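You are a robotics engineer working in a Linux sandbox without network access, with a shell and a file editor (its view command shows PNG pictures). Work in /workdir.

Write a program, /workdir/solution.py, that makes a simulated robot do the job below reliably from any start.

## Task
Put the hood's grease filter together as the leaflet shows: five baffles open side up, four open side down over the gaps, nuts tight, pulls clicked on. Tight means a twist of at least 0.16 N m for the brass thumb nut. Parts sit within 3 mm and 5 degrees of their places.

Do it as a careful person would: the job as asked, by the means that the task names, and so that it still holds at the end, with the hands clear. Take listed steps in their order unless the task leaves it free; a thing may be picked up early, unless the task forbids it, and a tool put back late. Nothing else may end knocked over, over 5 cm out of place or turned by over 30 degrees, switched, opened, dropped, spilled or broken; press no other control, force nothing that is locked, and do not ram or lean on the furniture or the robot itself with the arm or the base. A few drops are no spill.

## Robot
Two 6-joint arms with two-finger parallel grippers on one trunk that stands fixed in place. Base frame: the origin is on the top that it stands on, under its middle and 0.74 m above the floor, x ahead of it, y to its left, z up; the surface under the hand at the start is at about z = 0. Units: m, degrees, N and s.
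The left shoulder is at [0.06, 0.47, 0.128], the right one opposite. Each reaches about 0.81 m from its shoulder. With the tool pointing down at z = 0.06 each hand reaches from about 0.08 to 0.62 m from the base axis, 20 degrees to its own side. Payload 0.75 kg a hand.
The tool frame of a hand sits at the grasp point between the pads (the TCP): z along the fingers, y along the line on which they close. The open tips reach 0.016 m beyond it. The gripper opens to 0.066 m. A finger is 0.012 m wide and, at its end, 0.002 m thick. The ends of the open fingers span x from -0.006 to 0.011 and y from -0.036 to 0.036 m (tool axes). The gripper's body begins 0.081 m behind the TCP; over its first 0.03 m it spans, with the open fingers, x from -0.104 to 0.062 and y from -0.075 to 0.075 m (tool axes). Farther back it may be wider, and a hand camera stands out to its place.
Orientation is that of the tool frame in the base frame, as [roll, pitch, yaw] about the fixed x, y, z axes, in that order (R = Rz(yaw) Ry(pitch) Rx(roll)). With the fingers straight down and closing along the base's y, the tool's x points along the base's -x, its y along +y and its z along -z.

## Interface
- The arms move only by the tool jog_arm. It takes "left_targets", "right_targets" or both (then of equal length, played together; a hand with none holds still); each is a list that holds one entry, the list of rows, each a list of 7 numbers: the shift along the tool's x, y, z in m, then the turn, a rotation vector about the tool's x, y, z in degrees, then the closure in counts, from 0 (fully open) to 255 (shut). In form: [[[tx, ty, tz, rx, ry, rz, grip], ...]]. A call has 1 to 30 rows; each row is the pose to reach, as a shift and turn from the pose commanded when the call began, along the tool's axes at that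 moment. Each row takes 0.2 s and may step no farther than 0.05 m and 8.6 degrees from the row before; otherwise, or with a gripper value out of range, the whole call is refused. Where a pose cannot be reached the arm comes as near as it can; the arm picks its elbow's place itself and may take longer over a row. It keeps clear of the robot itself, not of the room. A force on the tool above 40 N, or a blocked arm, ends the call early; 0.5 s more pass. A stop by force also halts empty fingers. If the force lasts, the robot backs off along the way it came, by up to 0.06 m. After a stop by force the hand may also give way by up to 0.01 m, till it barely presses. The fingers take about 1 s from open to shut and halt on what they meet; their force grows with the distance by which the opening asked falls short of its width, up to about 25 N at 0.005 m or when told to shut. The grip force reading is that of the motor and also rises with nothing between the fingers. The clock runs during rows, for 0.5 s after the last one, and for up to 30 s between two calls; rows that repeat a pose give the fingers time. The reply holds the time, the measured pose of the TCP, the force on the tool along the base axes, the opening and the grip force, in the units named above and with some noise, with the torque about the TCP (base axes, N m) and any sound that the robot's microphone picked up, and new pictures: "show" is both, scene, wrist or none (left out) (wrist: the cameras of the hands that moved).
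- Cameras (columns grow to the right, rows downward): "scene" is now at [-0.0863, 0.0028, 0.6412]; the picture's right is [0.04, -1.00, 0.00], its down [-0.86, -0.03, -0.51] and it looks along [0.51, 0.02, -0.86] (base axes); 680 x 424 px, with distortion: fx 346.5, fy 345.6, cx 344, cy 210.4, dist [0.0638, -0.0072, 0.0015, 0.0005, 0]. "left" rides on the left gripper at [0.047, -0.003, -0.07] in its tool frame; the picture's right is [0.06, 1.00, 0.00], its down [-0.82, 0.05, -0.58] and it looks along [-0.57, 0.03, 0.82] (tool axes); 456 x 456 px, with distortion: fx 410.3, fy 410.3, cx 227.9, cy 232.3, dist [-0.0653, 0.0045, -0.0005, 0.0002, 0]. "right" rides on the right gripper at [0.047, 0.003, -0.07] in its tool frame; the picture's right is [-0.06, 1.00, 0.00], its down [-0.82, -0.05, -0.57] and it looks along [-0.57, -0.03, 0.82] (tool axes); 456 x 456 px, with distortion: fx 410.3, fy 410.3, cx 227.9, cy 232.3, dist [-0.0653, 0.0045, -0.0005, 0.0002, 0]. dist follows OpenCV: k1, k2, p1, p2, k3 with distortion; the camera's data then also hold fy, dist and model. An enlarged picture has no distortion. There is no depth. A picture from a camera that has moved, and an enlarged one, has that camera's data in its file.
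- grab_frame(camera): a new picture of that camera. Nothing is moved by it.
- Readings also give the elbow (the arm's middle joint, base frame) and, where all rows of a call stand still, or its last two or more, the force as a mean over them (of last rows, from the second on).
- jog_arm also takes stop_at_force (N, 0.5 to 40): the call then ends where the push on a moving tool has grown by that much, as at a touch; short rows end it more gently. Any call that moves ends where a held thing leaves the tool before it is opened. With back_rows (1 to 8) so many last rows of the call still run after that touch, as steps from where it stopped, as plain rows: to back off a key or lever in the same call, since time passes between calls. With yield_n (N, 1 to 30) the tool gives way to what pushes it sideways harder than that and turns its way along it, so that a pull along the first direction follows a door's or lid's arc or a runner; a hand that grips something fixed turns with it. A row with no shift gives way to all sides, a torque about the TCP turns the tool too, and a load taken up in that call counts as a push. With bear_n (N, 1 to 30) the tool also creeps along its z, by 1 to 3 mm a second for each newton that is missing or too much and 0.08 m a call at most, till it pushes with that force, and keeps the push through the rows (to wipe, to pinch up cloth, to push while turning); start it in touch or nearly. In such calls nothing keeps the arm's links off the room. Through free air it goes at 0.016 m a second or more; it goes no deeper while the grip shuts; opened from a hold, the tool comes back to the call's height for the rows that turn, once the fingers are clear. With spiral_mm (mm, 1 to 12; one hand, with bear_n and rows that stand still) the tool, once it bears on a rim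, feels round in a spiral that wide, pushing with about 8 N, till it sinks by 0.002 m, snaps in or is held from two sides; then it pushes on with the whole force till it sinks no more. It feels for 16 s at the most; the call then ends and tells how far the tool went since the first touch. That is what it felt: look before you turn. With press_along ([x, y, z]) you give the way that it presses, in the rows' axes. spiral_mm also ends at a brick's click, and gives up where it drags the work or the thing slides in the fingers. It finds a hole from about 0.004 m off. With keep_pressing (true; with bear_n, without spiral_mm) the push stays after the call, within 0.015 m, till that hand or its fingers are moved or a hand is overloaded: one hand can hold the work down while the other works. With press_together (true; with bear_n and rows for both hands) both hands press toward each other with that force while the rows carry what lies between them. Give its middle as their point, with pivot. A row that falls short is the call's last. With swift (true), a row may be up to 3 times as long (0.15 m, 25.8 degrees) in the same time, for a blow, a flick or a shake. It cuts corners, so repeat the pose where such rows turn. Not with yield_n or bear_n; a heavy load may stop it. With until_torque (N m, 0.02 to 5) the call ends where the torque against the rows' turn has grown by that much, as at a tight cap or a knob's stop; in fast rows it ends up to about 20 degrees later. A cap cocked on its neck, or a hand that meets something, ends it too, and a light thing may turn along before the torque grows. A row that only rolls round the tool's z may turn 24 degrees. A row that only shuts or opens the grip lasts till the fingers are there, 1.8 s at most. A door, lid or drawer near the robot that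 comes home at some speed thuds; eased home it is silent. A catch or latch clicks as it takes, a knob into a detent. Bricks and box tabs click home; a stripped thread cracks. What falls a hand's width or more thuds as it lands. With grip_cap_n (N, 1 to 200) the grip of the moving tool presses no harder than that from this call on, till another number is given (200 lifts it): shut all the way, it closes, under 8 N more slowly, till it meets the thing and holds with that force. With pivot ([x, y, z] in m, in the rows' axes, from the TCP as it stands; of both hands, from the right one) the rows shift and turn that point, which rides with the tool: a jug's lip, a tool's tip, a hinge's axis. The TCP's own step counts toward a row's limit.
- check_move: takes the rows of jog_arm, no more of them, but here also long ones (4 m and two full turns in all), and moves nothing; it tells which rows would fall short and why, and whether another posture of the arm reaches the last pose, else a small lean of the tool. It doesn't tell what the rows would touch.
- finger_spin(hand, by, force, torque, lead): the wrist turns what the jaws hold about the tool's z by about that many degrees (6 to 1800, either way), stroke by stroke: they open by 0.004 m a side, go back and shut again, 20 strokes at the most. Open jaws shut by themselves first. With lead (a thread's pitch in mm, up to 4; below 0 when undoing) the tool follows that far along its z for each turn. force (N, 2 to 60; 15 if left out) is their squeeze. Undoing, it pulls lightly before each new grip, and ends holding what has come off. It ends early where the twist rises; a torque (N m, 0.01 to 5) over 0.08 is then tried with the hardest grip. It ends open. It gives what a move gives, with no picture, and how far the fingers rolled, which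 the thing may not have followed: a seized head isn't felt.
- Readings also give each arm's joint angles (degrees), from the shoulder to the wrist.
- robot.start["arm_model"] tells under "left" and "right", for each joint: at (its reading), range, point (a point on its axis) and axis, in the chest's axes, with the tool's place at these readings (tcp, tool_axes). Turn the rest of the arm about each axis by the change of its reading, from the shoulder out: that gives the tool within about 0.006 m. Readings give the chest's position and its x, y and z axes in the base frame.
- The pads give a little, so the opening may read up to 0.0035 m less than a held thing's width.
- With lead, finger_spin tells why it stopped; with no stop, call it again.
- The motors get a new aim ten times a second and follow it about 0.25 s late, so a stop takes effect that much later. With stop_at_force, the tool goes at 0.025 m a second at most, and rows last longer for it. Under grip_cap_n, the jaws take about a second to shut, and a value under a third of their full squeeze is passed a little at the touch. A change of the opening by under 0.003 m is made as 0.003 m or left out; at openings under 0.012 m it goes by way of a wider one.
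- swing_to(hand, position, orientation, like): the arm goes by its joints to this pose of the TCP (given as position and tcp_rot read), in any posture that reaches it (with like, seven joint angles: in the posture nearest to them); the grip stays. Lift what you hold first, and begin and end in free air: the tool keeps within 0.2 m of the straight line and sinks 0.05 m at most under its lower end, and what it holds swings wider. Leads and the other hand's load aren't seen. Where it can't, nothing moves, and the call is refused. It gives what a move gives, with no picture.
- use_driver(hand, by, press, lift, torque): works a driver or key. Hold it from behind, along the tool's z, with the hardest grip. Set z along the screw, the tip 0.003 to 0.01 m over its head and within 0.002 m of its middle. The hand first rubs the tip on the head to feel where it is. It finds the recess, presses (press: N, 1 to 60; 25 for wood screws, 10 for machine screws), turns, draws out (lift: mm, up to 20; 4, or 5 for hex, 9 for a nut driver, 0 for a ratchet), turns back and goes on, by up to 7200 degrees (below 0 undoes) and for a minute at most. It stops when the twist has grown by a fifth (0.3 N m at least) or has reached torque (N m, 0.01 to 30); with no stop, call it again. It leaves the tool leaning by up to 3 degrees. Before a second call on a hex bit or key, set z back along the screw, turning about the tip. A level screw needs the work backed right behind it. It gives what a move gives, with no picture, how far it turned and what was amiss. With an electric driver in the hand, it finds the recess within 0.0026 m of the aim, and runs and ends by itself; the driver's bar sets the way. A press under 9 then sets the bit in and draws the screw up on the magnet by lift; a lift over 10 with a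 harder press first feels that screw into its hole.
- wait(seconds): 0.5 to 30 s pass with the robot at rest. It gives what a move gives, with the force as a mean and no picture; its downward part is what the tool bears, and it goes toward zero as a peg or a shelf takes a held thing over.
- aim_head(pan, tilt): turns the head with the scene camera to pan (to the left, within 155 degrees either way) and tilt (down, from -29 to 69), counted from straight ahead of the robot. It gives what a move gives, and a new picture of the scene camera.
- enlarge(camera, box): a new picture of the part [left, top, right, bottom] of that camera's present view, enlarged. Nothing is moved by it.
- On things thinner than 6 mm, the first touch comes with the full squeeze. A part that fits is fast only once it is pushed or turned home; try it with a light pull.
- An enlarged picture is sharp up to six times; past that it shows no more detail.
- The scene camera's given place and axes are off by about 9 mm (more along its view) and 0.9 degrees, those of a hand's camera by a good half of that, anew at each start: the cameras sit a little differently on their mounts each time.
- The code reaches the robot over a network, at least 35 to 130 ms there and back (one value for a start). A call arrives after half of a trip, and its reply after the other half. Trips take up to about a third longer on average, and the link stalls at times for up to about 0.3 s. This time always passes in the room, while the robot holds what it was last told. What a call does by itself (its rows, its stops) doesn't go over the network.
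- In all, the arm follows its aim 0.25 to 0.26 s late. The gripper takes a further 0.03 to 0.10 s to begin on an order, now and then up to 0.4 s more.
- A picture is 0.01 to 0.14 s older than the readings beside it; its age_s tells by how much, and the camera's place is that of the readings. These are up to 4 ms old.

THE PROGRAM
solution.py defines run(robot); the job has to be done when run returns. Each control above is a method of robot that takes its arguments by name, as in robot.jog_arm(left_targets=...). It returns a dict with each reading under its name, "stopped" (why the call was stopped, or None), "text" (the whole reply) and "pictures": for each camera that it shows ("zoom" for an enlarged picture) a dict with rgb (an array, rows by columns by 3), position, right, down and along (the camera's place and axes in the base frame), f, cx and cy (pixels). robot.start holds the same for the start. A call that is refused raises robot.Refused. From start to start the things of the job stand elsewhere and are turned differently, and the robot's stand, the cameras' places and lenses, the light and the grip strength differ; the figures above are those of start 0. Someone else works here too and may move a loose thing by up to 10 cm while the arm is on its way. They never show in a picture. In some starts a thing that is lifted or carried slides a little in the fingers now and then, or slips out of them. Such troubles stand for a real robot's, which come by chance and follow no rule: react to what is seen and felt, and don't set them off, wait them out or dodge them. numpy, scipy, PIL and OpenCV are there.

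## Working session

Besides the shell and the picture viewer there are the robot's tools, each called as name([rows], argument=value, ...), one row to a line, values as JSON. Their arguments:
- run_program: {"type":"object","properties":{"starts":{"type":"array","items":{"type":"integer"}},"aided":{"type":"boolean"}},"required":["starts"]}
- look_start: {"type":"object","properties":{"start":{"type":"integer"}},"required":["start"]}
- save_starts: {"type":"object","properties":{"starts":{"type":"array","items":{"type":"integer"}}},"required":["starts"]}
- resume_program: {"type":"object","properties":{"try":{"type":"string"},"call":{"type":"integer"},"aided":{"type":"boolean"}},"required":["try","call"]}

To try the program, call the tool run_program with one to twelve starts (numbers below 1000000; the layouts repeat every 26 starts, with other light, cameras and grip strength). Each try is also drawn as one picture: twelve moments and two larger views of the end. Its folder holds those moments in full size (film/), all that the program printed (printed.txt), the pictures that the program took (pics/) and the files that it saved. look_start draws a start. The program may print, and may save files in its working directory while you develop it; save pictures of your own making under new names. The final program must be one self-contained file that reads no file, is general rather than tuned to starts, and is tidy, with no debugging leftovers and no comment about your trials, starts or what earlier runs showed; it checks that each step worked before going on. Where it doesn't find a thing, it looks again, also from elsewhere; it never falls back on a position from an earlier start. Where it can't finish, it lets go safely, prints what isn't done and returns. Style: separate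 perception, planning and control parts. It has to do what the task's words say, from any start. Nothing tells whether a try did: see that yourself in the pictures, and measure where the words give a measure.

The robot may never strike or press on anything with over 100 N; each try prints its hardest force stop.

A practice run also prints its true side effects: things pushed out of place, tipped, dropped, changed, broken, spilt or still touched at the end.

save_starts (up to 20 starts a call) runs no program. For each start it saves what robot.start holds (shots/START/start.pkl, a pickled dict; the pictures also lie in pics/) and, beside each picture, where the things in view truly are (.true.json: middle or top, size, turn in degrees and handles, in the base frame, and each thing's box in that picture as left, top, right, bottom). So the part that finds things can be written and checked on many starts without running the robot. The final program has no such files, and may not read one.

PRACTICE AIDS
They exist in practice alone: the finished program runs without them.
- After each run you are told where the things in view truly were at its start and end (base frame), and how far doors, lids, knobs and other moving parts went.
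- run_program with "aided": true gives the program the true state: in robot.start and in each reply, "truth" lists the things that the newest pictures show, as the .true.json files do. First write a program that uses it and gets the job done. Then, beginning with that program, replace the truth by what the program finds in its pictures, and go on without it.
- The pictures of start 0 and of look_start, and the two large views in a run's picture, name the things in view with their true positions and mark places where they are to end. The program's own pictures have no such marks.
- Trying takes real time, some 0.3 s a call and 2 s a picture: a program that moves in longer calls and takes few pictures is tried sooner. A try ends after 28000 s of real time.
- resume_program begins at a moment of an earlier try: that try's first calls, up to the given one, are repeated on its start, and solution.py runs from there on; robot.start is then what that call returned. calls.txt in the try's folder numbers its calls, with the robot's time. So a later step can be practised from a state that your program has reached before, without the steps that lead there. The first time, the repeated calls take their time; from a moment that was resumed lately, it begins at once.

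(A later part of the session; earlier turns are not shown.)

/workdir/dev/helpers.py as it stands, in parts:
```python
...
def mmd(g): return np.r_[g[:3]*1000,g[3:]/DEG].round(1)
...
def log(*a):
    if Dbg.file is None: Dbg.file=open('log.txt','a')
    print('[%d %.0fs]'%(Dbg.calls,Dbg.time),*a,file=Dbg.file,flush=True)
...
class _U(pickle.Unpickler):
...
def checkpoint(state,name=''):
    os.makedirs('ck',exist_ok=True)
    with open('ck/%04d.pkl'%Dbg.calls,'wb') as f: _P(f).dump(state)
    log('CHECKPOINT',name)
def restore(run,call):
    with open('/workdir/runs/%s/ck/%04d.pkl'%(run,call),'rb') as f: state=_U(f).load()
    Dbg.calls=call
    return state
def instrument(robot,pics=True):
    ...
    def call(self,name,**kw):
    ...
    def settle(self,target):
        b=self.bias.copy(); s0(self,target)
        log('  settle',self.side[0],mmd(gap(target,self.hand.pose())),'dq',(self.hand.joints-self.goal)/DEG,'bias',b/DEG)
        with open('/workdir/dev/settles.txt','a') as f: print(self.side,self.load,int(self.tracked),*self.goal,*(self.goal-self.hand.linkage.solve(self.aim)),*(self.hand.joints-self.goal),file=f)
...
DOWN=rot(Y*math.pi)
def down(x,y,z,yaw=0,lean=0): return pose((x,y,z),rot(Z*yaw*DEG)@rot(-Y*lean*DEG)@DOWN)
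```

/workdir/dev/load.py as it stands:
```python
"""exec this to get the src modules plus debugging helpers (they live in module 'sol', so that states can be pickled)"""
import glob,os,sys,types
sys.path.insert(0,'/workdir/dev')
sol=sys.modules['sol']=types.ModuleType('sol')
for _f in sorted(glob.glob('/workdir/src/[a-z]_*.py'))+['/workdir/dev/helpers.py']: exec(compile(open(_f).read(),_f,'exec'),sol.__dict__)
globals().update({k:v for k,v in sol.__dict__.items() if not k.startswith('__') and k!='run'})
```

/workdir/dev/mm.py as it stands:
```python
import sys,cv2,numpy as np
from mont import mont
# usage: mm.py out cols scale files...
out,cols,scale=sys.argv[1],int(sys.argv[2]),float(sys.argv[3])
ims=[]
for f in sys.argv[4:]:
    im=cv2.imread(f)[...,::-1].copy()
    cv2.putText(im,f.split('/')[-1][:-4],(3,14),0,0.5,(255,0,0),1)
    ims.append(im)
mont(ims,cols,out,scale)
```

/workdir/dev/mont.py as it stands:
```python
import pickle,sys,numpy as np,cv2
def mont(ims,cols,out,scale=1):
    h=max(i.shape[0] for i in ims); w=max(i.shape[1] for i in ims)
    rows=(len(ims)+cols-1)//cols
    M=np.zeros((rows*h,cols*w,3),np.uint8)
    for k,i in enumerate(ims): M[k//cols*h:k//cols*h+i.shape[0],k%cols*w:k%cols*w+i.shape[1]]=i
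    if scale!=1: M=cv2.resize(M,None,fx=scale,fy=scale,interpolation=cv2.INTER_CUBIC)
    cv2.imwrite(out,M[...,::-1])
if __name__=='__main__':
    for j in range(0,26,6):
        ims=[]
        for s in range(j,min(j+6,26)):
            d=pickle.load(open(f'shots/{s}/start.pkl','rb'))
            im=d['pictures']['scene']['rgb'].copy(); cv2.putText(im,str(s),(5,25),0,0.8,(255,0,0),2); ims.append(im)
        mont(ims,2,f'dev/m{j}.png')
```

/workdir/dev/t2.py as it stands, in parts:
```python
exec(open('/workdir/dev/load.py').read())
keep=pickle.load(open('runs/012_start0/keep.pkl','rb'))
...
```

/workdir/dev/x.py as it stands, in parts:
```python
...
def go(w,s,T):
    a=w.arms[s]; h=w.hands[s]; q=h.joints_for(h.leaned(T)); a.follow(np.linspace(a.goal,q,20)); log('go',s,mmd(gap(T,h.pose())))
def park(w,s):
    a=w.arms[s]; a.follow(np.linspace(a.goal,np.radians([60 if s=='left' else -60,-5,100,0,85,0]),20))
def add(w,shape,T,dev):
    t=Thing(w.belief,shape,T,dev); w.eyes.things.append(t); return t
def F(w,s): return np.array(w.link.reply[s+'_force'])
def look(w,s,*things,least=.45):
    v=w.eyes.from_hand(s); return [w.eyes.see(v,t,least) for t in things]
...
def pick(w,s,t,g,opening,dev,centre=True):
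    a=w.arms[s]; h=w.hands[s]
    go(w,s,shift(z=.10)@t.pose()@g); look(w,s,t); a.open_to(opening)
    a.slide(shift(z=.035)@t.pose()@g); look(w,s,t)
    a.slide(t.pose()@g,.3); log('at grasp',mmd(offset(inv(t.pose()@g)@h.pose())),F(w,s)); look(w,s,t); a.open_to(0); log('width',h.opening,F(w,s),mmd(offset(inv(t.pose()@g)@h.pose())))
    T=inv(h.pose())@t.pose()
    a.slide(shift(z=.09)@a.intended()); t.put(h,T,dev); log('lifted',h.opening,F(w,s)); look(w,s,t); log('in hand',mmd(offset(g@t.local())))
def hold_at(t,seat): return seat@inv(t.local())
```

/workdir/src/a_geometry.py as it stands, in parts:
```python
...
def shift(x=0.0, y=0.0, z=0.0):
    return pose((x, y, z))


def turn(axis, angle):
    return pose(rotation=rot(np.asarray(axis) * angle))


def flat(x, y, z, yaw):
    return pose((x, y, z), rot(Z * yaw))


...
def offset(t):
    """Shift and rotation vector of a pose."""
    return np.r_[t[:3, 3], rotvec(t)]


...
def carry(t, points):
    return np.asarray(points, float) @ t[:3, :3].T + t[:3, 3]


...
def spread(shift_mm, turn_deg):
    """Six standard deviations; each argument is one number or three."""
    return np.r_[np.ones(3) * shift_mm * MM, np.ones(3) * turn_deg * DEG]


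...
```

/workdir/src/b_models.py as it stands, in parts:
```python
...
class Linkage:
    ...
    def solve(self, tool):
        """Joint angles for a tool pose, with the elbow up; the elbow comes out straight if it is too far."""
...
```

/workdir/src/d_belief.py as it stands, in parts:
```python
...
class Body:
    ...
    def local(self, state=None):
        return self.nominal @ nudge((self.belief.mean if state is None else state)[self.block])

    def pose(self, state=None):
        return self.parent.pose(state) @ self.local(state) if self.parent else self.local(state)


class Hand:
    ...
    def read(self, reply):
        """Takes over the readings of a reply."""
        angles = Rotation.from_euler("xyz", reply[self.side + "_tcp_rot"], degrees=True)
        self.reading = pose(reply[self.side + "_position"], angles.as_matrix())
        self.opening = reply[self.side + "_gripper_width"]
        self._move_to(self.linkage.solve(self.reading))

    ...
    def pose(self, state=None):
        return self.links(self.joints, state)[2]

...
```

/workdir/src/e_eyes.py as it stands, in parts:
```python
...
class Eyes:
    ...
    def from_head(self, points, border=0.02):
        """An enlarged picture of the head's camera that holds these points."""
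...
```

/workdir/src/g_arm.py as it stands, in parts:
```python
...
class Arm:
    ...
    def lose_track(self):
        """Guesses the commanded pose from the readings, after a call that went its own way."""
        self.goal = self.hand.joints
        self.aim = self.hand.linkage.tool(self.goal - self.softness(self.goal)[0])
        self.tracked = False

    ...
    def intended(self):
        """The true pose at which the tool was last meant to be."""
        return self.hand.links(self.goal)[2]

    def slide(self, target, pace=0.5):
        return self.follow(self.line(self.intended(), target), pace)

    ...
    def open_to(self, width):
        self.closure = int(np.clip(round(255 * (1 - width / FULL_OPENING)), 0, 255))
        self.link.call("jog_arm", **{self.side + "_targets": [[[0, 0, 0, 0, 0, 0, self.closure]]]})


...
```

View /workdir/dev/a.png

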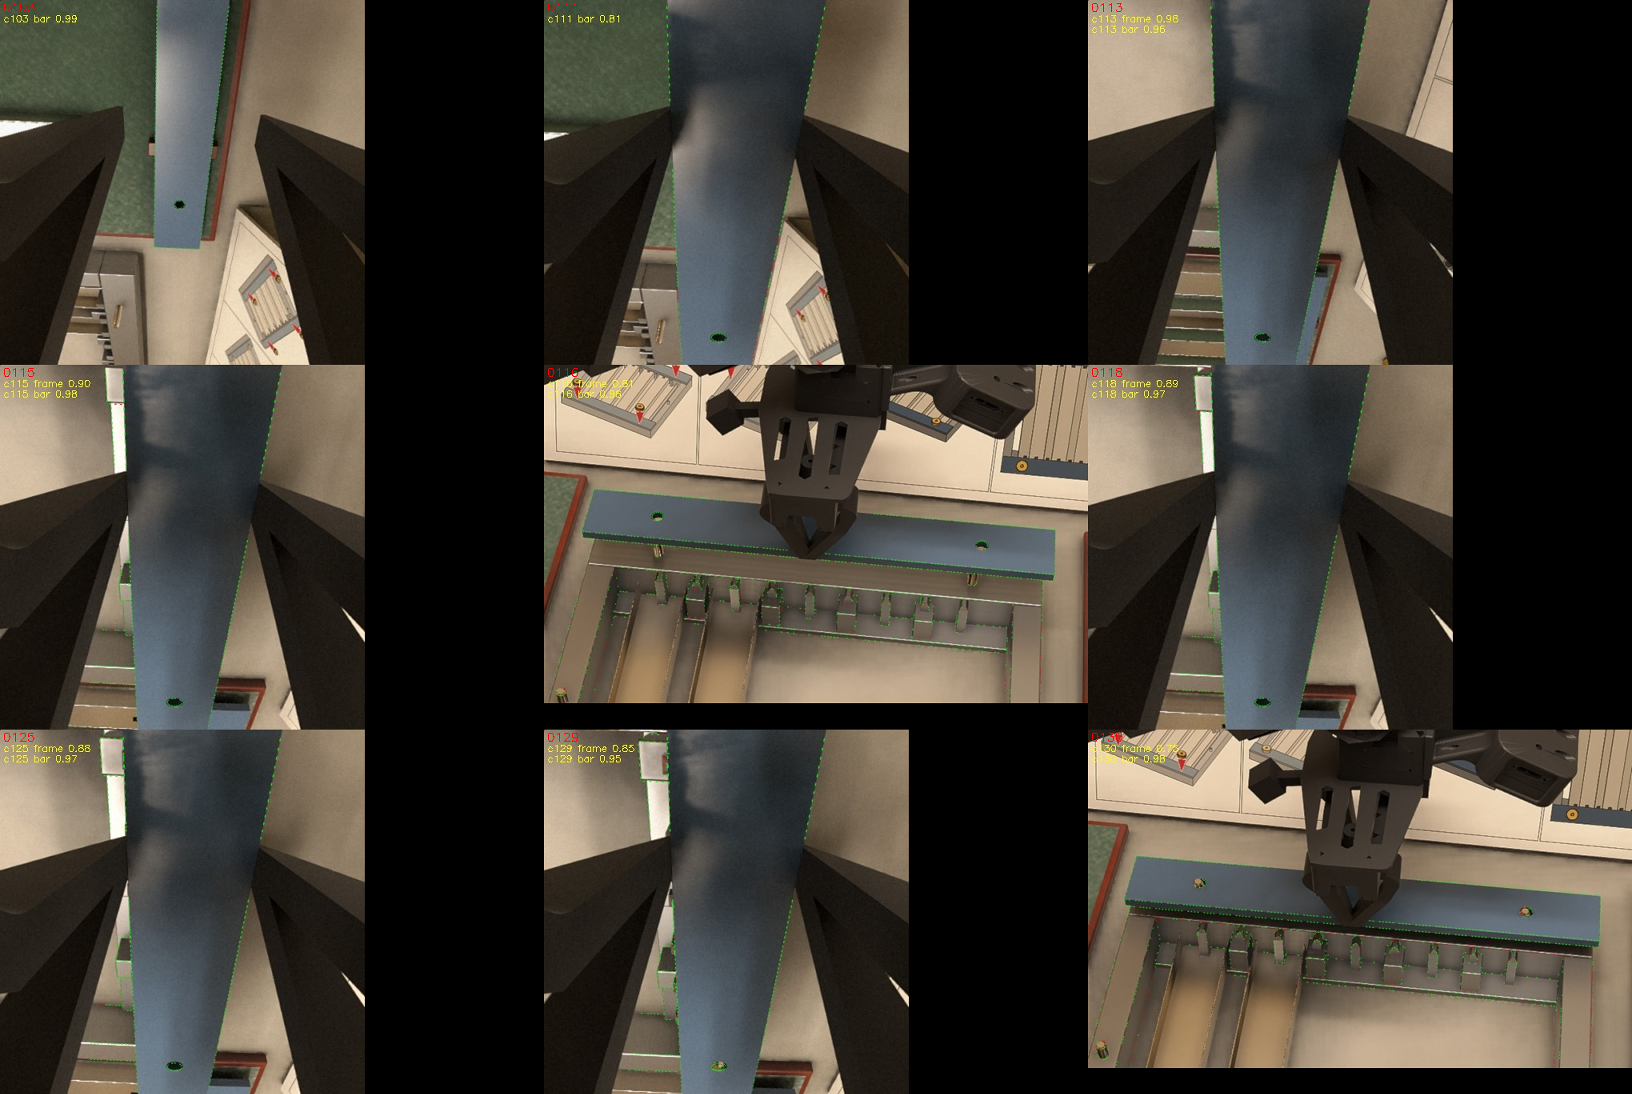

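```bash
cd /workdir && cat >> dev/x.py <<'E'
def head(w,pts,*things):
    v=w.eyes.from_head(np.array(pts)); return [w.eyes.see(v,t,.45) for t in things]
E
cat > solution.py <<'E'
exec(open('/workdir/dev/load.py').read())
exec(open('/workdir/dev/x.py').read(),sol.__dict__); globals().update({k:v for k,v in sol.__dict__.items() if not k.startswith('__')})
def run(robot):
    instrument(robot); w=restore('015_start0',130); eyes,arms,hands,frame=w.eyes,w.arms,w.hands,w.frame
    s='left'; a=arms[s]; h=hands[s]; b=w.bar
    seat=lambda z=0: frame.pose()@flat(.121,0,.031+z,-90*DEG)
    err=lambda: mmd(offset(inv(seat())@b.pose()))
    a.slide(hold_at(b,seat(-.003)),.1); look(w,s,frame,b); log('err',err(),F(w,s),h.opening)
    a.open_to(.046); a.load=0; b.put(frame,flat(.121,0,.031,-90*DEG),spread((.5,.5,.2),.15))
    a.slide(shift(z=.09)@a.intended()); look(w,s,frame,b); log('after',err()); park(w,s)
    s='right'; a=arms[s]; h=hands[s]
    b=w.nut=add(w,NUT,shift(.283,-.489,.0065),spread((5,5,.05),.02))
    pick(w,s,b,down(0,0,.0135),.05,spread((1,.7,.5),(1,1,.1))); a.load=.04
    seat=lambda z=0: frame.pose()@shift(.121,-.1,.0405+z)
    def at(z): return flat(*seat(z)[:3,3],45*DEG)@DOWN@pose(-b.local()[:3,3])
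    err=lambda: (mmd(offset(inv(seat())@b.pose())),h.joints/DEG)
    go(w,s,at(.09)); look(w,s,frame,w.bar,b); log('err',err())
    a.slide(at(.045)); look(w,s,frame,w.bar,b); log('err',err())
    a.slide(at(.022)); look(w,s,frame,w.bar,b); log('err',err())
    a.settle(at(.022)); look(w,s,frame,w.bar,b); log('err',err(),F(w,s))
    pts=carry(seat(),box((-.04,.04),(-.04,.04),(0,.03)))
    head(w,pts,frame,w.bar,b); log('err',err())
    checkpoint(w,'nut hover')
    for z in (.016,.012,.008,.004):
        a.slide(at(z),.1); look(w,s,frame,w.bar,b); log('err',z,err(),F(w,s),h.opening)
    head(w,pts,frame,w.bar,b); log('err',err())
    checkpoint(w,'nut down')
    for k in range(2):
        r=w.link.call('finger_spin',hand=s,by=360,lead=1,torque=.2); log(r['text']); log('err',err(),F(w,s),h.opening)
        head(w,pts,frame,w.bar)
E
```

```text
(no output)
```

resume_program(try="015_start0", call=130)

```text
start 0: the program crashed; ended at 171 s after 17 calls; force stops 0; side effects: filter nut is still touched; picture: runs/016_start0/film.png
truly, at the start (base frame, m): filter frame middle [0.37, 0.07, 0.025], turned -90.0 degrees; filter baffle middle [0.33, 0.511, 0.016], turned 90.0 degrees; filter baffle middle [0.33, 0.453, 0.016], turned 90.0 degrees; filter baffle middle [0.33, 0.395, 0.016], turned -90.0 degrees; filter baffle middle [0.33, 0.337, 0.016], turned 90.0 degrees; filter baffle middle [0.33, 0.279, 0.016], turned -90.0 degrees; filter baffle middle [0.323, -0.12, 0.016], turned 90.0 degrees; filter baffle middle [0.323, -0.176, 0.016], turned -90.0 degrees; filter baffle middle [0.323, -0.232, 0.016], turned 90.0 degrees; filter baffle middle [0.324, -0.288, 0.016], turned 90.0 degrees; blue clamp bar middle [0.493, 0.395,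 0.021], turned -90.0 degrees; blue clamp bar middle [0.486, -0.245, 0.021], turned -90.0 degrees; black pull middle [0.39, -0.34, 0.023], turned 90.0 degrees; black pull middle [0.071, -0.299, 0.014], turned -29.0 degrees; brass thumb nut middle [0.279, -0.489, 0.007], turned -25.0 degrees; brass thumb nut middle [0.115, -0.09, 0.007], turned -2.0 degrees
truly, at the end (base frame, m): filter frame middle [0.325, 0.076, 0.025], turned -89.0 degrees; filter baffle middle [0.33, 0.511, 0.016], turned 90.0 degrees; filter baffle middle [0.33, 0.453, 0.016], turned 90.0 degrees; filter baffle middle [0.324, 0.123, 0.011], turned -89.0 degrees; filter baffle middle [0.33, 0.337, 0.016], turned 90.0 degrees; filter baffle middle [0.323, 0.171, 0.011], turned -89.0 degrees; filter baffle middle [0.323, -0.12, 0.016], turned 90.0 degrees; filter baffle middle [0.323, -0.176, 0.016], turned -90.0 degrees; filter baffle middle [0.323, -0.232, 0.016], turned 90.0 degrees; filter baffle middle [0.324, -0.288, 0.016], turned 90.0 degrees; blue clamp bar middle [0.445, 0.076, 0.031], turned -89.0 degrees; blue clamp bar middle [0.486, -0.245, 0.021], turned -90.0 degrees; black pull middle [0.39, -0.34, 0.023], turned 90.0 degrees; black pull middle [0.071, -0.299, 0.014], turned -29.0 degrees; brass thumb nut middle [0.28, -0.49, 0.098], turned -24.0 degrees; brass thumb nut middle [0.115, -0.09, 0.007], turned -2.0 degrees
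Traceback (most recent call last):
  File "solution.py", line 17, in run
    go(w,s,at(.09)); look(w,s,frame,w.bar,b); log('err',err())
           ~~^^^^^
  File "solution.py", line 15, in at
    def at(z): return flat(*seat(z)[:3,3],45*DEG)@DOWN@pose(-b.local()[:3,3])
                      ~~~~~~~~~~~~~~~~~~~~~~~~~~~^~~~~
ValueError: matmul: Input operand 1 has a mismatch in its core dimension 0, with gufunc signature (n?,k),(k,m?)->(n?,m?) (size 3 is different from 4)
```

```bash
cd /workdir && sed -i 's/45\*DEG)@DOWN@pose/45*DEG)@down(0,0,0)@pose/' solution.py && cat runs/016_start0/log.txt | cut -c1-170
```

```text
[132 151s]   fit frame sup 0.80 ext 94 |u| 1.4 [-0.3 -0.1  0.1 -0.  -0.  -0. ] 0.07s
[132 151s]   fit bar sup 0.94 ext 26 |u| 0.2 [ 0. -0. -0.  0.  0. -0.] 0.04s
[132 151s] err [ 0.7 -0.1  0.3  0.2 -0.3 -0.1] [ 0.5 -1.6  6.7] 0.0356
[135 154s]   fit frame sup 0.90 ext 134 |u| 0.6 [ 0.4  0.  -0.1 -0.  -0.1  0. ] 0.08s
[135 154s]   fit bar sup 0.81 ext 33 |u| 1.2 [ 0.4 -0.1  0.2  0.  -0.1 -0.1] 0.03s
[135 154s] after [ 0.4 -0.1  0.1  0.  -0.1 -0. ]
[138 163s] go right [ 1.2 -0.7  1.2 -0.1  0.1  0.2]
[139 163s]   fit nut sup 0.75 ext 88 |u| 0.3 [ 0.4 -0.5 -0.6 -0.   0.   0. ] 0.05s
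[142 166s]   fit nut sup 0.80 ext 95 |u| 1.1 [ 1.  -0.1  0.3 -0.  -0.1  0. ] 0.05s
[143 168s] at grasp [-0.3  0.3 -0.6  0.1 -0.1 -0.1] [ 1.5 -0.4  1.9]
[144 168s]   fit nut sup 0.86 ext 98 |u| 1.6 [ 0.7 -0.   0.7 -0.1 -0.1  0.1] 0.05s
[145 169s] width 0.0231 [-0.3  1.1 10.6] [ 0.6 -0.2  0.8  0.1  0.  -0. ]
[146 171s] lifted 0.0231 [-0.1  0.5 -2.4]
[147 171s]   fit nut sup 0.86 ext 72 |u| 1.5 [ 0.5 -1.  -0.   0.   0.3  0. ] 0.05s
[147 171s] in hand [ 1.2 -0.7  0.8  0.1  0.3 -0. ]
```

resume_program(try="015_start0", call=130)

```text
start 0: the program ran to its end; ended at 275 s after 39 calls; force stops 0; side effects: filter bar is still touched; filter nut is still touched; picture: runs/017_start0/film.png
truly, at the start (base frame, m): filter frame middle [0.37, 0.07, 0.025], turned -90.0 degrees; filter baffle middle [0.33, 0.511, 0.016], turned 90.0 degrees; filter baffle middle [0.33, 0.453, 0.016], turned 90.0 degrees; filter baffle middle [0.33, 0.395, 0.016], turned -90.0 degrees; filter baffle middle [0.33, 0.337, 0.016], turned 90.0 degrees; filter baffle middle [0.33, 0.279, 0.016], turned -90.0 degrees; filter baffle middle [0.323, -0.12, 0.016], turned 90.0 degrees; filter baffle middle [0.323, -0.176, 0.016], turned -90.0 degrees; filter baffle middle [0.323, -0.232, 0.016], turned 90.0 degrees; filter baffle middle [0.324, -0.288, 0.016], turned 90.0 degrees; blue clamp bar middle [0.493, 0.395, 0.021], turned -90.0 degrees; blue clamp bar middle [0.486, -0.245, 0.021], turned -90.0 degrees; black pull middle [0.39, -0.34, 0.023], turned 90.0 degrees; black pull middle [0.071, -0.299, 0.014], turned -29.0 degrees; brass thumb nut middle [0.279, -0.489, 0.007], turned -25.0 degrees; brass thumb nut middle [0.115, -0.09, 0.007], turned -2.0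 degrees
truly, at the end (base frame, m): filter frame middle [0.324, 0.075, 0.025], turned -90.0 degrees; filter baffle middle [0.33, 0.511, 0.016], turned 90.0 degrees; filter baffle middle [0.33, 0.453, 0.016], turned 90.0 degrees; filter baffle middle [0.323, 0.122, 0.011], turned -90.0 degrees; filter baffle middle [0.33, 0.337, 0.016], turned 90.0 degrees; filter baffle middle [0.323, 0.17, 0.011], turned -90.0 degrees; filter baffle middle [0.323, -0.12, 0.016], turned 90.0 degrees; filter baffle middle [0.323, -0.176, 0.016], turned -90.0 degrees; filter baffle middle [0.323, -0.232, 0.016], turned 90.0 degrees; filter baffle middle [0.324, -0.288, 0.016], turned 90.0 degrees; blue clamp bar middle [0.444, 0.074, 0.031], turned -90.0 degrees; blue clamp bar middle [0.486, -0.245, 0.021], turned -90.0 degrees; black pull middle [0.39, -0.34, 0.023], turned 90.0 degrees; black pull middle [0.071, -0.299, 0.014], turned -29.0 degrees; brass thumb nut middle [0.444, -0.025, 0.046], turned 40.0 degrees; brass thumb nut middle [0.115, -0.09, 0.007], turned -2.0 degrees
```

```bash
cd /workdir && sed -n '/in hand/,$p' runs/017_start0/log.txt | cut -c1-330;  python dev/mm.py dev/a.png 3 0.8 $(ls runs/017_start0/fits/*.jpg | sed -n '5p;6p;7p;9p;10p;14p;15p;16p;17p')
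```

```text
[147 171s] in hand [ 0.5 -0.7  0.8 -0.   0.5 -0.1]
[148 175s] go right [ 1.4  1.3  6.2  8.7 -8.  -0.1]
[149 175s]   fit frame sup 0.85 ext 206 |u| 2.1 [ 0.3 -1.2 -0.2 -0.1 -0.2  0.4] 0.07s
[149 175s]   fit bar sup 0.71 ext 46 |u| 0.6 [ 0.2 -0.   0.   0.  -0.   0.1] 0.04s
[149 175s]   fit nut sup 0.89 ext 70 |u| 0.6 [ 0.  -0.  -0.1 -0.1 -0.   0. ] 0.03s
[149 175s] err (array([  2.9,   2.9,  95.6,   4.9, -10.2,  43.5]), array([51.14, 61.82, 15.34, -6.93, 92.95,  2.12]))
[151 177s]   fit frame sup 0.83 ext 199 |u| 1.9 [ 0.2  0.5  0.7  0.1 -0.1  0.1] 0.07s
[151 177s]   fit bar sup 0.83 ext 42 |u| 1.3 [ 0.3  0.   0.1  0.  -0.   0. ] 0.04s
[151 177s]   fit nut sup 0.87 ext 70 |u| 0.8 [-0. -0. -0. -0. -0. -0.] 0.03s
[151 177s] err (array([ 1.5,  1.5, 46.4,  2.9, -6.1, 43.9]), array([51.11, 65.84, 16.46, -6.81, 92.22,  1.74]))
[153 179s]   fit frame sup 0.83 ext 159 |u| 1.4 [-0.2 -0.5 -0.2 -0.1  0.   0. ] 0.08s
[153 179s]   fit bar sup 0.84 ext 38 |u| 0.4 [ 0. -0. -0. -0.  0. -0.] 0.04s
[153 179s]   fit nut sup 0.86 ext 70 |u| 1.1 [-0.  0. -0.  0.  0. -0.] 0.03s
[153 179s] err (array([ 1.5,  0.4, 22.9,  2. , -4.6, 43.9]), array([51.08, 67.46, 17.75, -6.99, 91.05,  1.75]))
[154 182s]   settle r [ 0.2 -0.3  0.2  3.6 -3.3 -0. ] dq [ 0.02  0.17 -0.36 -0.14  0.29  0.07] bias [0. 0. 0. 0. 0. 0.]
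[155 182s]   fit frame sup 0.85 ext 156 |u| 2.1 [ 0.3  0.3  0.6  0.1 -0.1  0. ] 0.06s
[155 182s]   fit bar sup 0.85 ext 37 |u| 0.8 [-0.1  0.  -0.  -0.  -0.   0. ] 0.04s
[155 182s]   fit nut sup 0.84 ext 70 |u| 0.9 [-0. -0.  0.  0.  0.  0.] 0.03s
[155 182s] err (array([ 0.6, -0.3, 21.7,  1.8, -4. , 43.9]), array([51.08, 68.21, 16.36, -6.93, 92.16,  1.73])) [-0.6 -0.9 -0.9]
[156 182s]   fit frame sup 0.84 ext 217 |u| 0.4 [-0.1 -0.   0.1 -0.   0.  -0. ] 0.10s
[156 182s]   fit bar sup 0.95 ext 52 |u| 0.7 [-0.   0.  -0.1  0.   0.   0. ] 0.03s
[156 182s]   fit nut sup 0.64 ext 23 |u| 0.1 [ 0.  0. -0. -0. -0.  0.] 0.02s
[156 182s] err (array([ 0.6, -0.3, 21.6,  1.8, -4. , 43.9]), array([51.08, 68.21, 16.36, -6.93, 92.16,  1.73]))
[156 182s] CHECKPOINT nut hover
[158 184s]   fit frame sup 0.82 ext 158 |u| 1.8 [-0.5 -0.3 -0.3 -0.1  0.1  0. ] 0.07s
[158 184s]   fit bar sup 0.84 ext 37 |u| 0.7 [ 0.  0. -0. -0.  0. -0.] 0.03s
[158 184s]   fit nut sup 0.86 ext 70 |u| 0.8 [-0. -0. -0. -0. -0.  0.] 0.03s
[158 184s] err 0.016 (array([ 1.8,  1.1, 20.1,  2.1, -4.7, 44. ]), array([51.11, 67.62, 17.92, -6.93, 90.63,  1.62])) [-1.7 -0.7  0.6] 0.0231
[160 185s]   fit frame sup 0.82 ext 145 |u| 0.4 [-0.  -0.1 -0.1 -0.  -0.   0. ] 0.07s
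[160 185s]   fit bar sup 0.85 ext 35 |u| 0.3 [ 0.  0. -0. -0.  0. -0.] 0.04s
[160 185s]   fit nut sup 0.84 ext 70 |u| 0.7 [-0. -0.  0.  0.  0.  0.] 0.03s
[160 185s] err 0.012 (array([ 1.6,  0.9, 12.7,  1.9, -4.2, 44. ]), array([51.1 , 68.35, 17.88, -6.94, 90.47,  1.61])) [0.2 0.7 1. ] 0.0231
[162 187s]   fit frame sup 0.81 ext 144 |u| 2.3 [-0.   0.5  0.4  0.1 -0.   0. ] 0.08s
[162 187s]   fit bar sup 0.83 ext 34 |u| 0.7 [-0.  0. -0.  0.  0.  0.] 0.04s
[162 187s]   fit nut sup 0.87 ext 70 |u| 0.7 [-0. -0.  0. -0.  0.  0.] 0.03s
[162 187s] err 0.008 (array([ 1.1,  0.6, 11.8,  1.7, -3.9, 44.1]), array([51.15, 68.68, 17.35, -6.96, 90.87,  1.58])) [-1.7 -1.8 -1.5] 0.0231
[164 188s]   fit frame sup 0.82 ext 140 |u| 1.4 [-0.  -0.3 -0.2 -0.1  0.   0. ] 0.08s
[164 188s]   fit bar sup 0.86 ext 31 |u| 0.3 [ 0.  0. -0. -0.  0. -0.] 0.03s
[164 188s]   fit nut sup 0.84 ext 70 |u| 0.6 [-0. -0.  0.  0.  0.  0.] 0.03s
[164 188s] err 0.004 (array([ 1.5,  1.6,  7.9,  1.9, -4. , 44. ]), array([51.14, 68.72, 18.04, -6.86, 90.  ,  1.64])) [0.  0.4 2.6] 0.0231
[165 188s]   fit frame sup 0.84 ext 214 |u| 0.2 [-0. -0.  0. -0.  0. -0.] 0.10s
[165 188s]   fit bar sup 0.97 ext 47 |u| 0.3 [-0.  0. -0.  0.  0.  0.] 0.03s
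[165 188s]   fit nut sup 0.65 ext 22 |u| 0.3 [-0. -0.  0. -0. -0. -0.] 0.02s
[165 188s] err (array([ 1.5,  1.6,  7.9,  1.9, -4. , 44. ]), array([51.14, 68.72, 18.04, -6.86, 90.  ,  1.64]))
[165 188s] CHECKPOINT nut down
[166 248s] TEXT finger_spin ['fingers rolled: 321.0', 'strokes: 7']
[166 248s] time: 248.1
left_position: [0.1952, 0.7047, 0.209]
left_tcp_rot: [-179.7, 0.5, -119.7]
left_force: [0.1, -0.1, -0.3]
left_mean force: [0.03, 0.21, -0.05]
left_ft_torque: [-0.02, -0.01, -0.03]
left_gripper_width: 0.0465
left_grip_force: 0.0
left_joint angles: [-60.3, -16.9, 0.0, 111.4, 0.3, 85.0, -0.1]
left_elbow: [0.0451, 0.444, 0.4318]
right_position: [0.4516, -0.0225, 0.0525]
right_tcp_rot: [172.9, 1.5, 82.3]
right_force: [-2.8, -3.5, -0.9]
right_mean force: [-2.08, -2.74, -1.33]
right_ft_torque: [0.09, -0.07, 0.01]
right_gripper_width: 0.0564
right_grip_force: 0.0
right_joint angles: [51.1, 58.0, 0.0, 29.4, -6.8, 90.2, 148.5]
right_elbow: [0.2389, -0.2469, 0.2369]
chest position: [-0.0, -0.0001, 0.1281]
chest axes: [[1.0, 0.0, 0.0], [0.0, 1.0, 0.0], [0.0, 0.0, 1.0]]
head pan, tilt: [8.4, 55.6]
fingers rolled: 321.0
strokes: 7
[166 248s] err (array([  -1.2,    0.4,    2.9,    5. ,    1.2, -102.5]), array([ 51.11,  69.36,  17.78,  -6.85,  90.44, 148.52])) [-2.8 -3.5 -0.9] 0.0564
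[167 248s]   fit frame sup 0.83 ext 213 |u| 1.0 [-0.1 -0.   0.1  0.   0.   0. ] 0.08s
[167 248s]   fit bar sup 0.80 ext 41 |u| 0.5 [ 0. -0. -0.  0. -0. -0.] 0.03s
[168 275s] STOPPED finger_spin the arm has no room for the strokes
[168 275s] TEXT finger_spin ['fingers rolled: 3.0', 'strokes: 3', 'stopped: the arm has no room for the strokes']
[168 275s] time: 275.4
left_position: [0.1951, 0.7047, 0.2091]
left_tcp_rot: [-179.7, 0.5, -119.7]
left_force: [0.9, 0.2, 0.2]
left_ft_torque: [-0.01, -0.02, 0.0]
left_gripper_width: 0.0465
left_grip_force: 0.1
left_joint angles: [-60.3, -16.9, 0.0, 111.4, 0.3, 85.0, -0.1]
left_elbow: [0.0451, 0.444, 0.4318]
right_position: [0.4501, -0.0233, 0.048]
right_tcp_rot: [172.7, 0.5, 76.1]
right_force: [6.9, 6.4, 5.1]
right_ft_torque: [-0.04, 0.16, 0.02]
right_gripper_width: 0.0239
right_grip_force: 12.9
right_joint angles: [51.2, 56.6, 0.0, 32.8, -6.8, 87.9, 155.1]
right_elbow: [0.2379, -0.2489, 0.2431]
chest position: [-0.0, -0.0001, 0.1281]
chest axes: [[1.0, 0.0, 0.0001], [0.0, 1.0, 0.0], [-0.0001, 0.0, 1.0]]
head pan, tilt: [8.4, 55.6]
fingers rolled: 3.0
strokes: 3
stopped: the arm has no room for the strokes
[168 275s] err (array([  -2.7,   -0.1,   -1.5,    5.3,    1.5, -109. ]), array([ 51.17,  67.96,  21.38,  -6.83,  88.04, 155.12])) [6.9 6.4 5.1] 0.0239
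[169 275s]   fit frame sup 0.18 ext 215 |u| 0.3 [-0. -0. -0. -0.  0.  0.] 0.07s
[169 275s]   fit bar sup 0.54 ext 43 |u| 1.0 [ 0.  -0.  -0.1  0.   0.   0. ] 0.02s
```

View /workdir/dev/a.png

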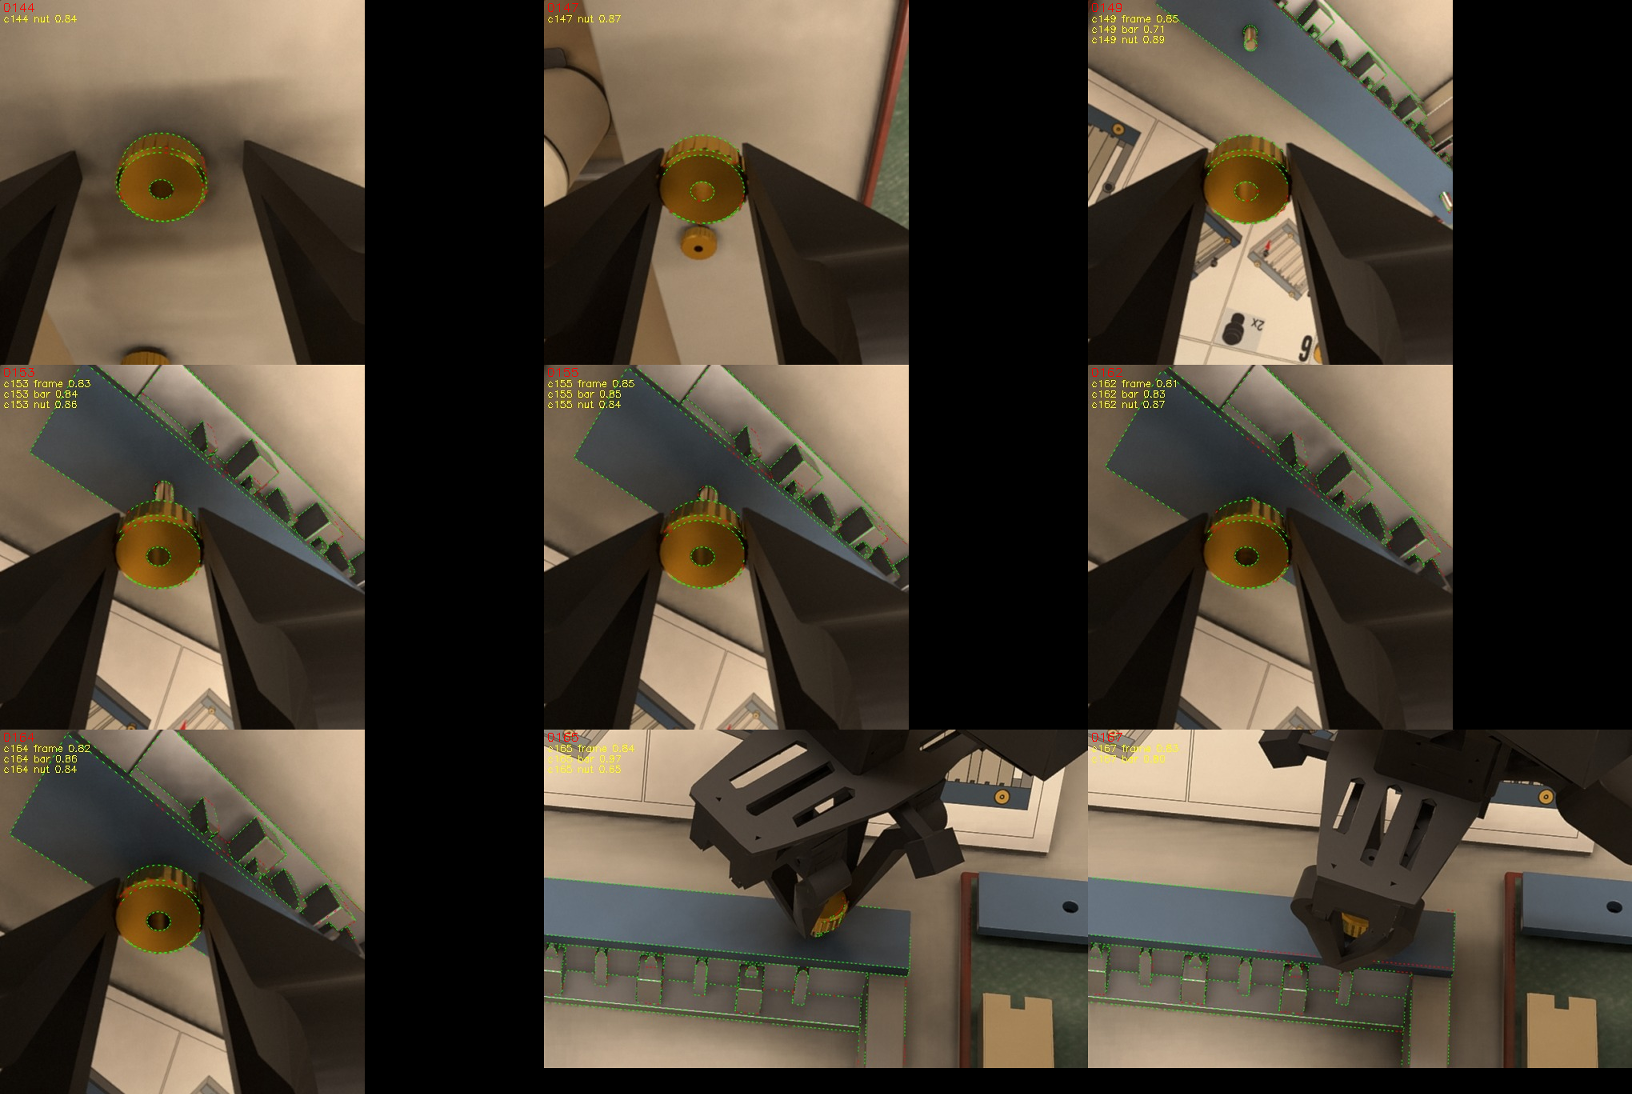

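```bash
cd /workdir && cat > solution.py <<'E'
exec(open('/workdir/dev/load.py').read())
exec(open('/workdir/dev/x.py').read(),sol.__dict__); globals().update({k:v for k,v in sol.__dict__.items() if not k.startswith('__')})
def run(robot):
    instrument(robot); w=restore('017_start0',165); eyes,arms,hands,frame=w.eyes,w.arms,w.hands,w.frame
    s='right'; a=arms[s]; h=hands[s]; b=w.nut
    seat=lambda z=0: frame.pose()@shift(.121,-.1,.0405+z)
    def truth():
        r=w.link.call('grab_frame',camera='right')
        t=r.get('truth'); 
        t=t['things'] if isinstance(t,dict) else t
        return [(x['name'][-5:],x['centre'],x['yaw'],x['tilt']) for x in t if 'nut' in x['name'] or 'frame' in x['name']]
    def state(n): log(n,'roll %.1f'%(h.joints[5]/DEG),'hand',mmd(offset(inv(seat())@h.pose()))[:3],F(w,s),w.link.reply[s+'_ft_torque'],h.opening,w.link.reply[s+'_grip_force'],truth())
    def roll(to,dz=0,step=22,**k):
        q0=h.linkage.solve(a.aim); n=max(1,math.ceil(abs(to-q0[5]/DEG)/step))
        tot=to-q0[5]/DEG; out=None
        while abs(tot)>1e-6:
            part=float(np.clip(tot,-170,170)); n=math.ceil(abs(part)/step)
            rows=[[0,0,0,0,0,part*(i+1)/n,a.closure] for i in range(n)]
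            r=w.link.call('jog_arm',right_targets=[rows],**k)
            if r['stopped']: a.lose_track(); return r['stopped']
            a.aim=a.aim@turn(Z,part*DEG); tot-=part
        a.goal=np.r_[a.goal[:5],to*DEG]
    state('start')
    roll(90); state('first')
    for k in range(6):
        a.open_to(.036); state('open'); roll(-90); state('back'); a.open_to(0); state('shut')
        st=roll(90,until_torque=.1); state('turned')
        if st: break
    checkpoint(w)
E
```

```text
(no output)
```

resume_program(try="017_start0", call=165, aided=true)

```text
start 0: the program ran to its end; ended at 246 s after 63 calls; force stops 0; side effects: filter nut is still touched; picture: runs/018_start0/film.png
truly, at the start (base frame, m): filter frame middle [0.37, 0.07, 0.025], turned -90.0 degrees; filter baffle middle [0.33, 0.511, 0.016], turned 90.0 degrees; filter baffle middle [0.33, 0.453, 0.016], turned 90.0 degrees; filter baffle middle [0.33, 0.395, 0.016], turned -90.0 degrees; filter baffle middle [0.33, 0.337, 0.016], turned 90.0 degrees; filter baffle middle [0.33, 0.279, 0.016], turned -90.0 degrees; filter baffle middle [0.323, -0.12, 0.016], turned 90.0 degrees; filter baffle middle [0.323, -0.176, 0.016], turned -90.0 degrees; filter baffle middle [0.323, -0.232, 0.016], turned 90.0 degrees; filter baffle middle [0.324, -0.288, 0.016], turned 90.0 degrees; blue clamp bar middle [0.493, 0.395, 0.021], turned -90.0 degrees; blue clamp bar middle [0.486, -0.245, 0.021], turned -90.0 degrees; black pull middle [0.39, -0.34, 0.023], turned 90.0 degrees; black pull middle [0.071, -0.299, 0.014], turned -29.0 degrees; brass thumb nut middle [0.279, -0.489, 0.007], turned -25.0 degrees; brass thumb nut middle [0.115, -0.09, 0.007], turned -2.0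 degrees
truly, at the end (base frame, m): filter frame middle [0.326, 0.076, 0.025], turned -89.0 degrees; filter baffle middle [0.33, 0.511, 0.016], turned 90.0 degrees; filter baffle middle [0.33, 0.453, 0.016], turned 90.0 degrees; filter baffle middle [0.324, 0.124, 0.011], turned -89.0 degrees; filter baffle middle [0.33, 0.337, 0.016], turned 90.0 degrees; filter baffle middle [0.323, 0.172, 0.011], turned -89.0 degrees; filter baffle middle [0.323, -0.12, 0.016], turned 90.0 degrees; filter baffle middle [0.323, -0.176, 0.016], turned -90.0 degrees; filter baffle middle [0.323, -0.232, 0.016], turned 90.0 degrees; filter baffle middle [0.324, -0.288, 0.016], turned 90.0 degrees; blue clamp bar middle [0.446, 0.078, 0.031], turned -88.0 degrees; blue clamp bar middle [0.486, -0.245, 0.021], turned -90.0 degrees; black pull middle [0.39, -0.34, 0.023], turned 90.0 degrees; black pull middle [0.071, -0.299, 0.014], turned -29.0 degrees; brass thumb nut middle [0.447, -0.022, 0.044], turned -66.0 degrees; brass thumb nut middle [0.115, -0.09, 0.007], turned -2.0 degrees
```

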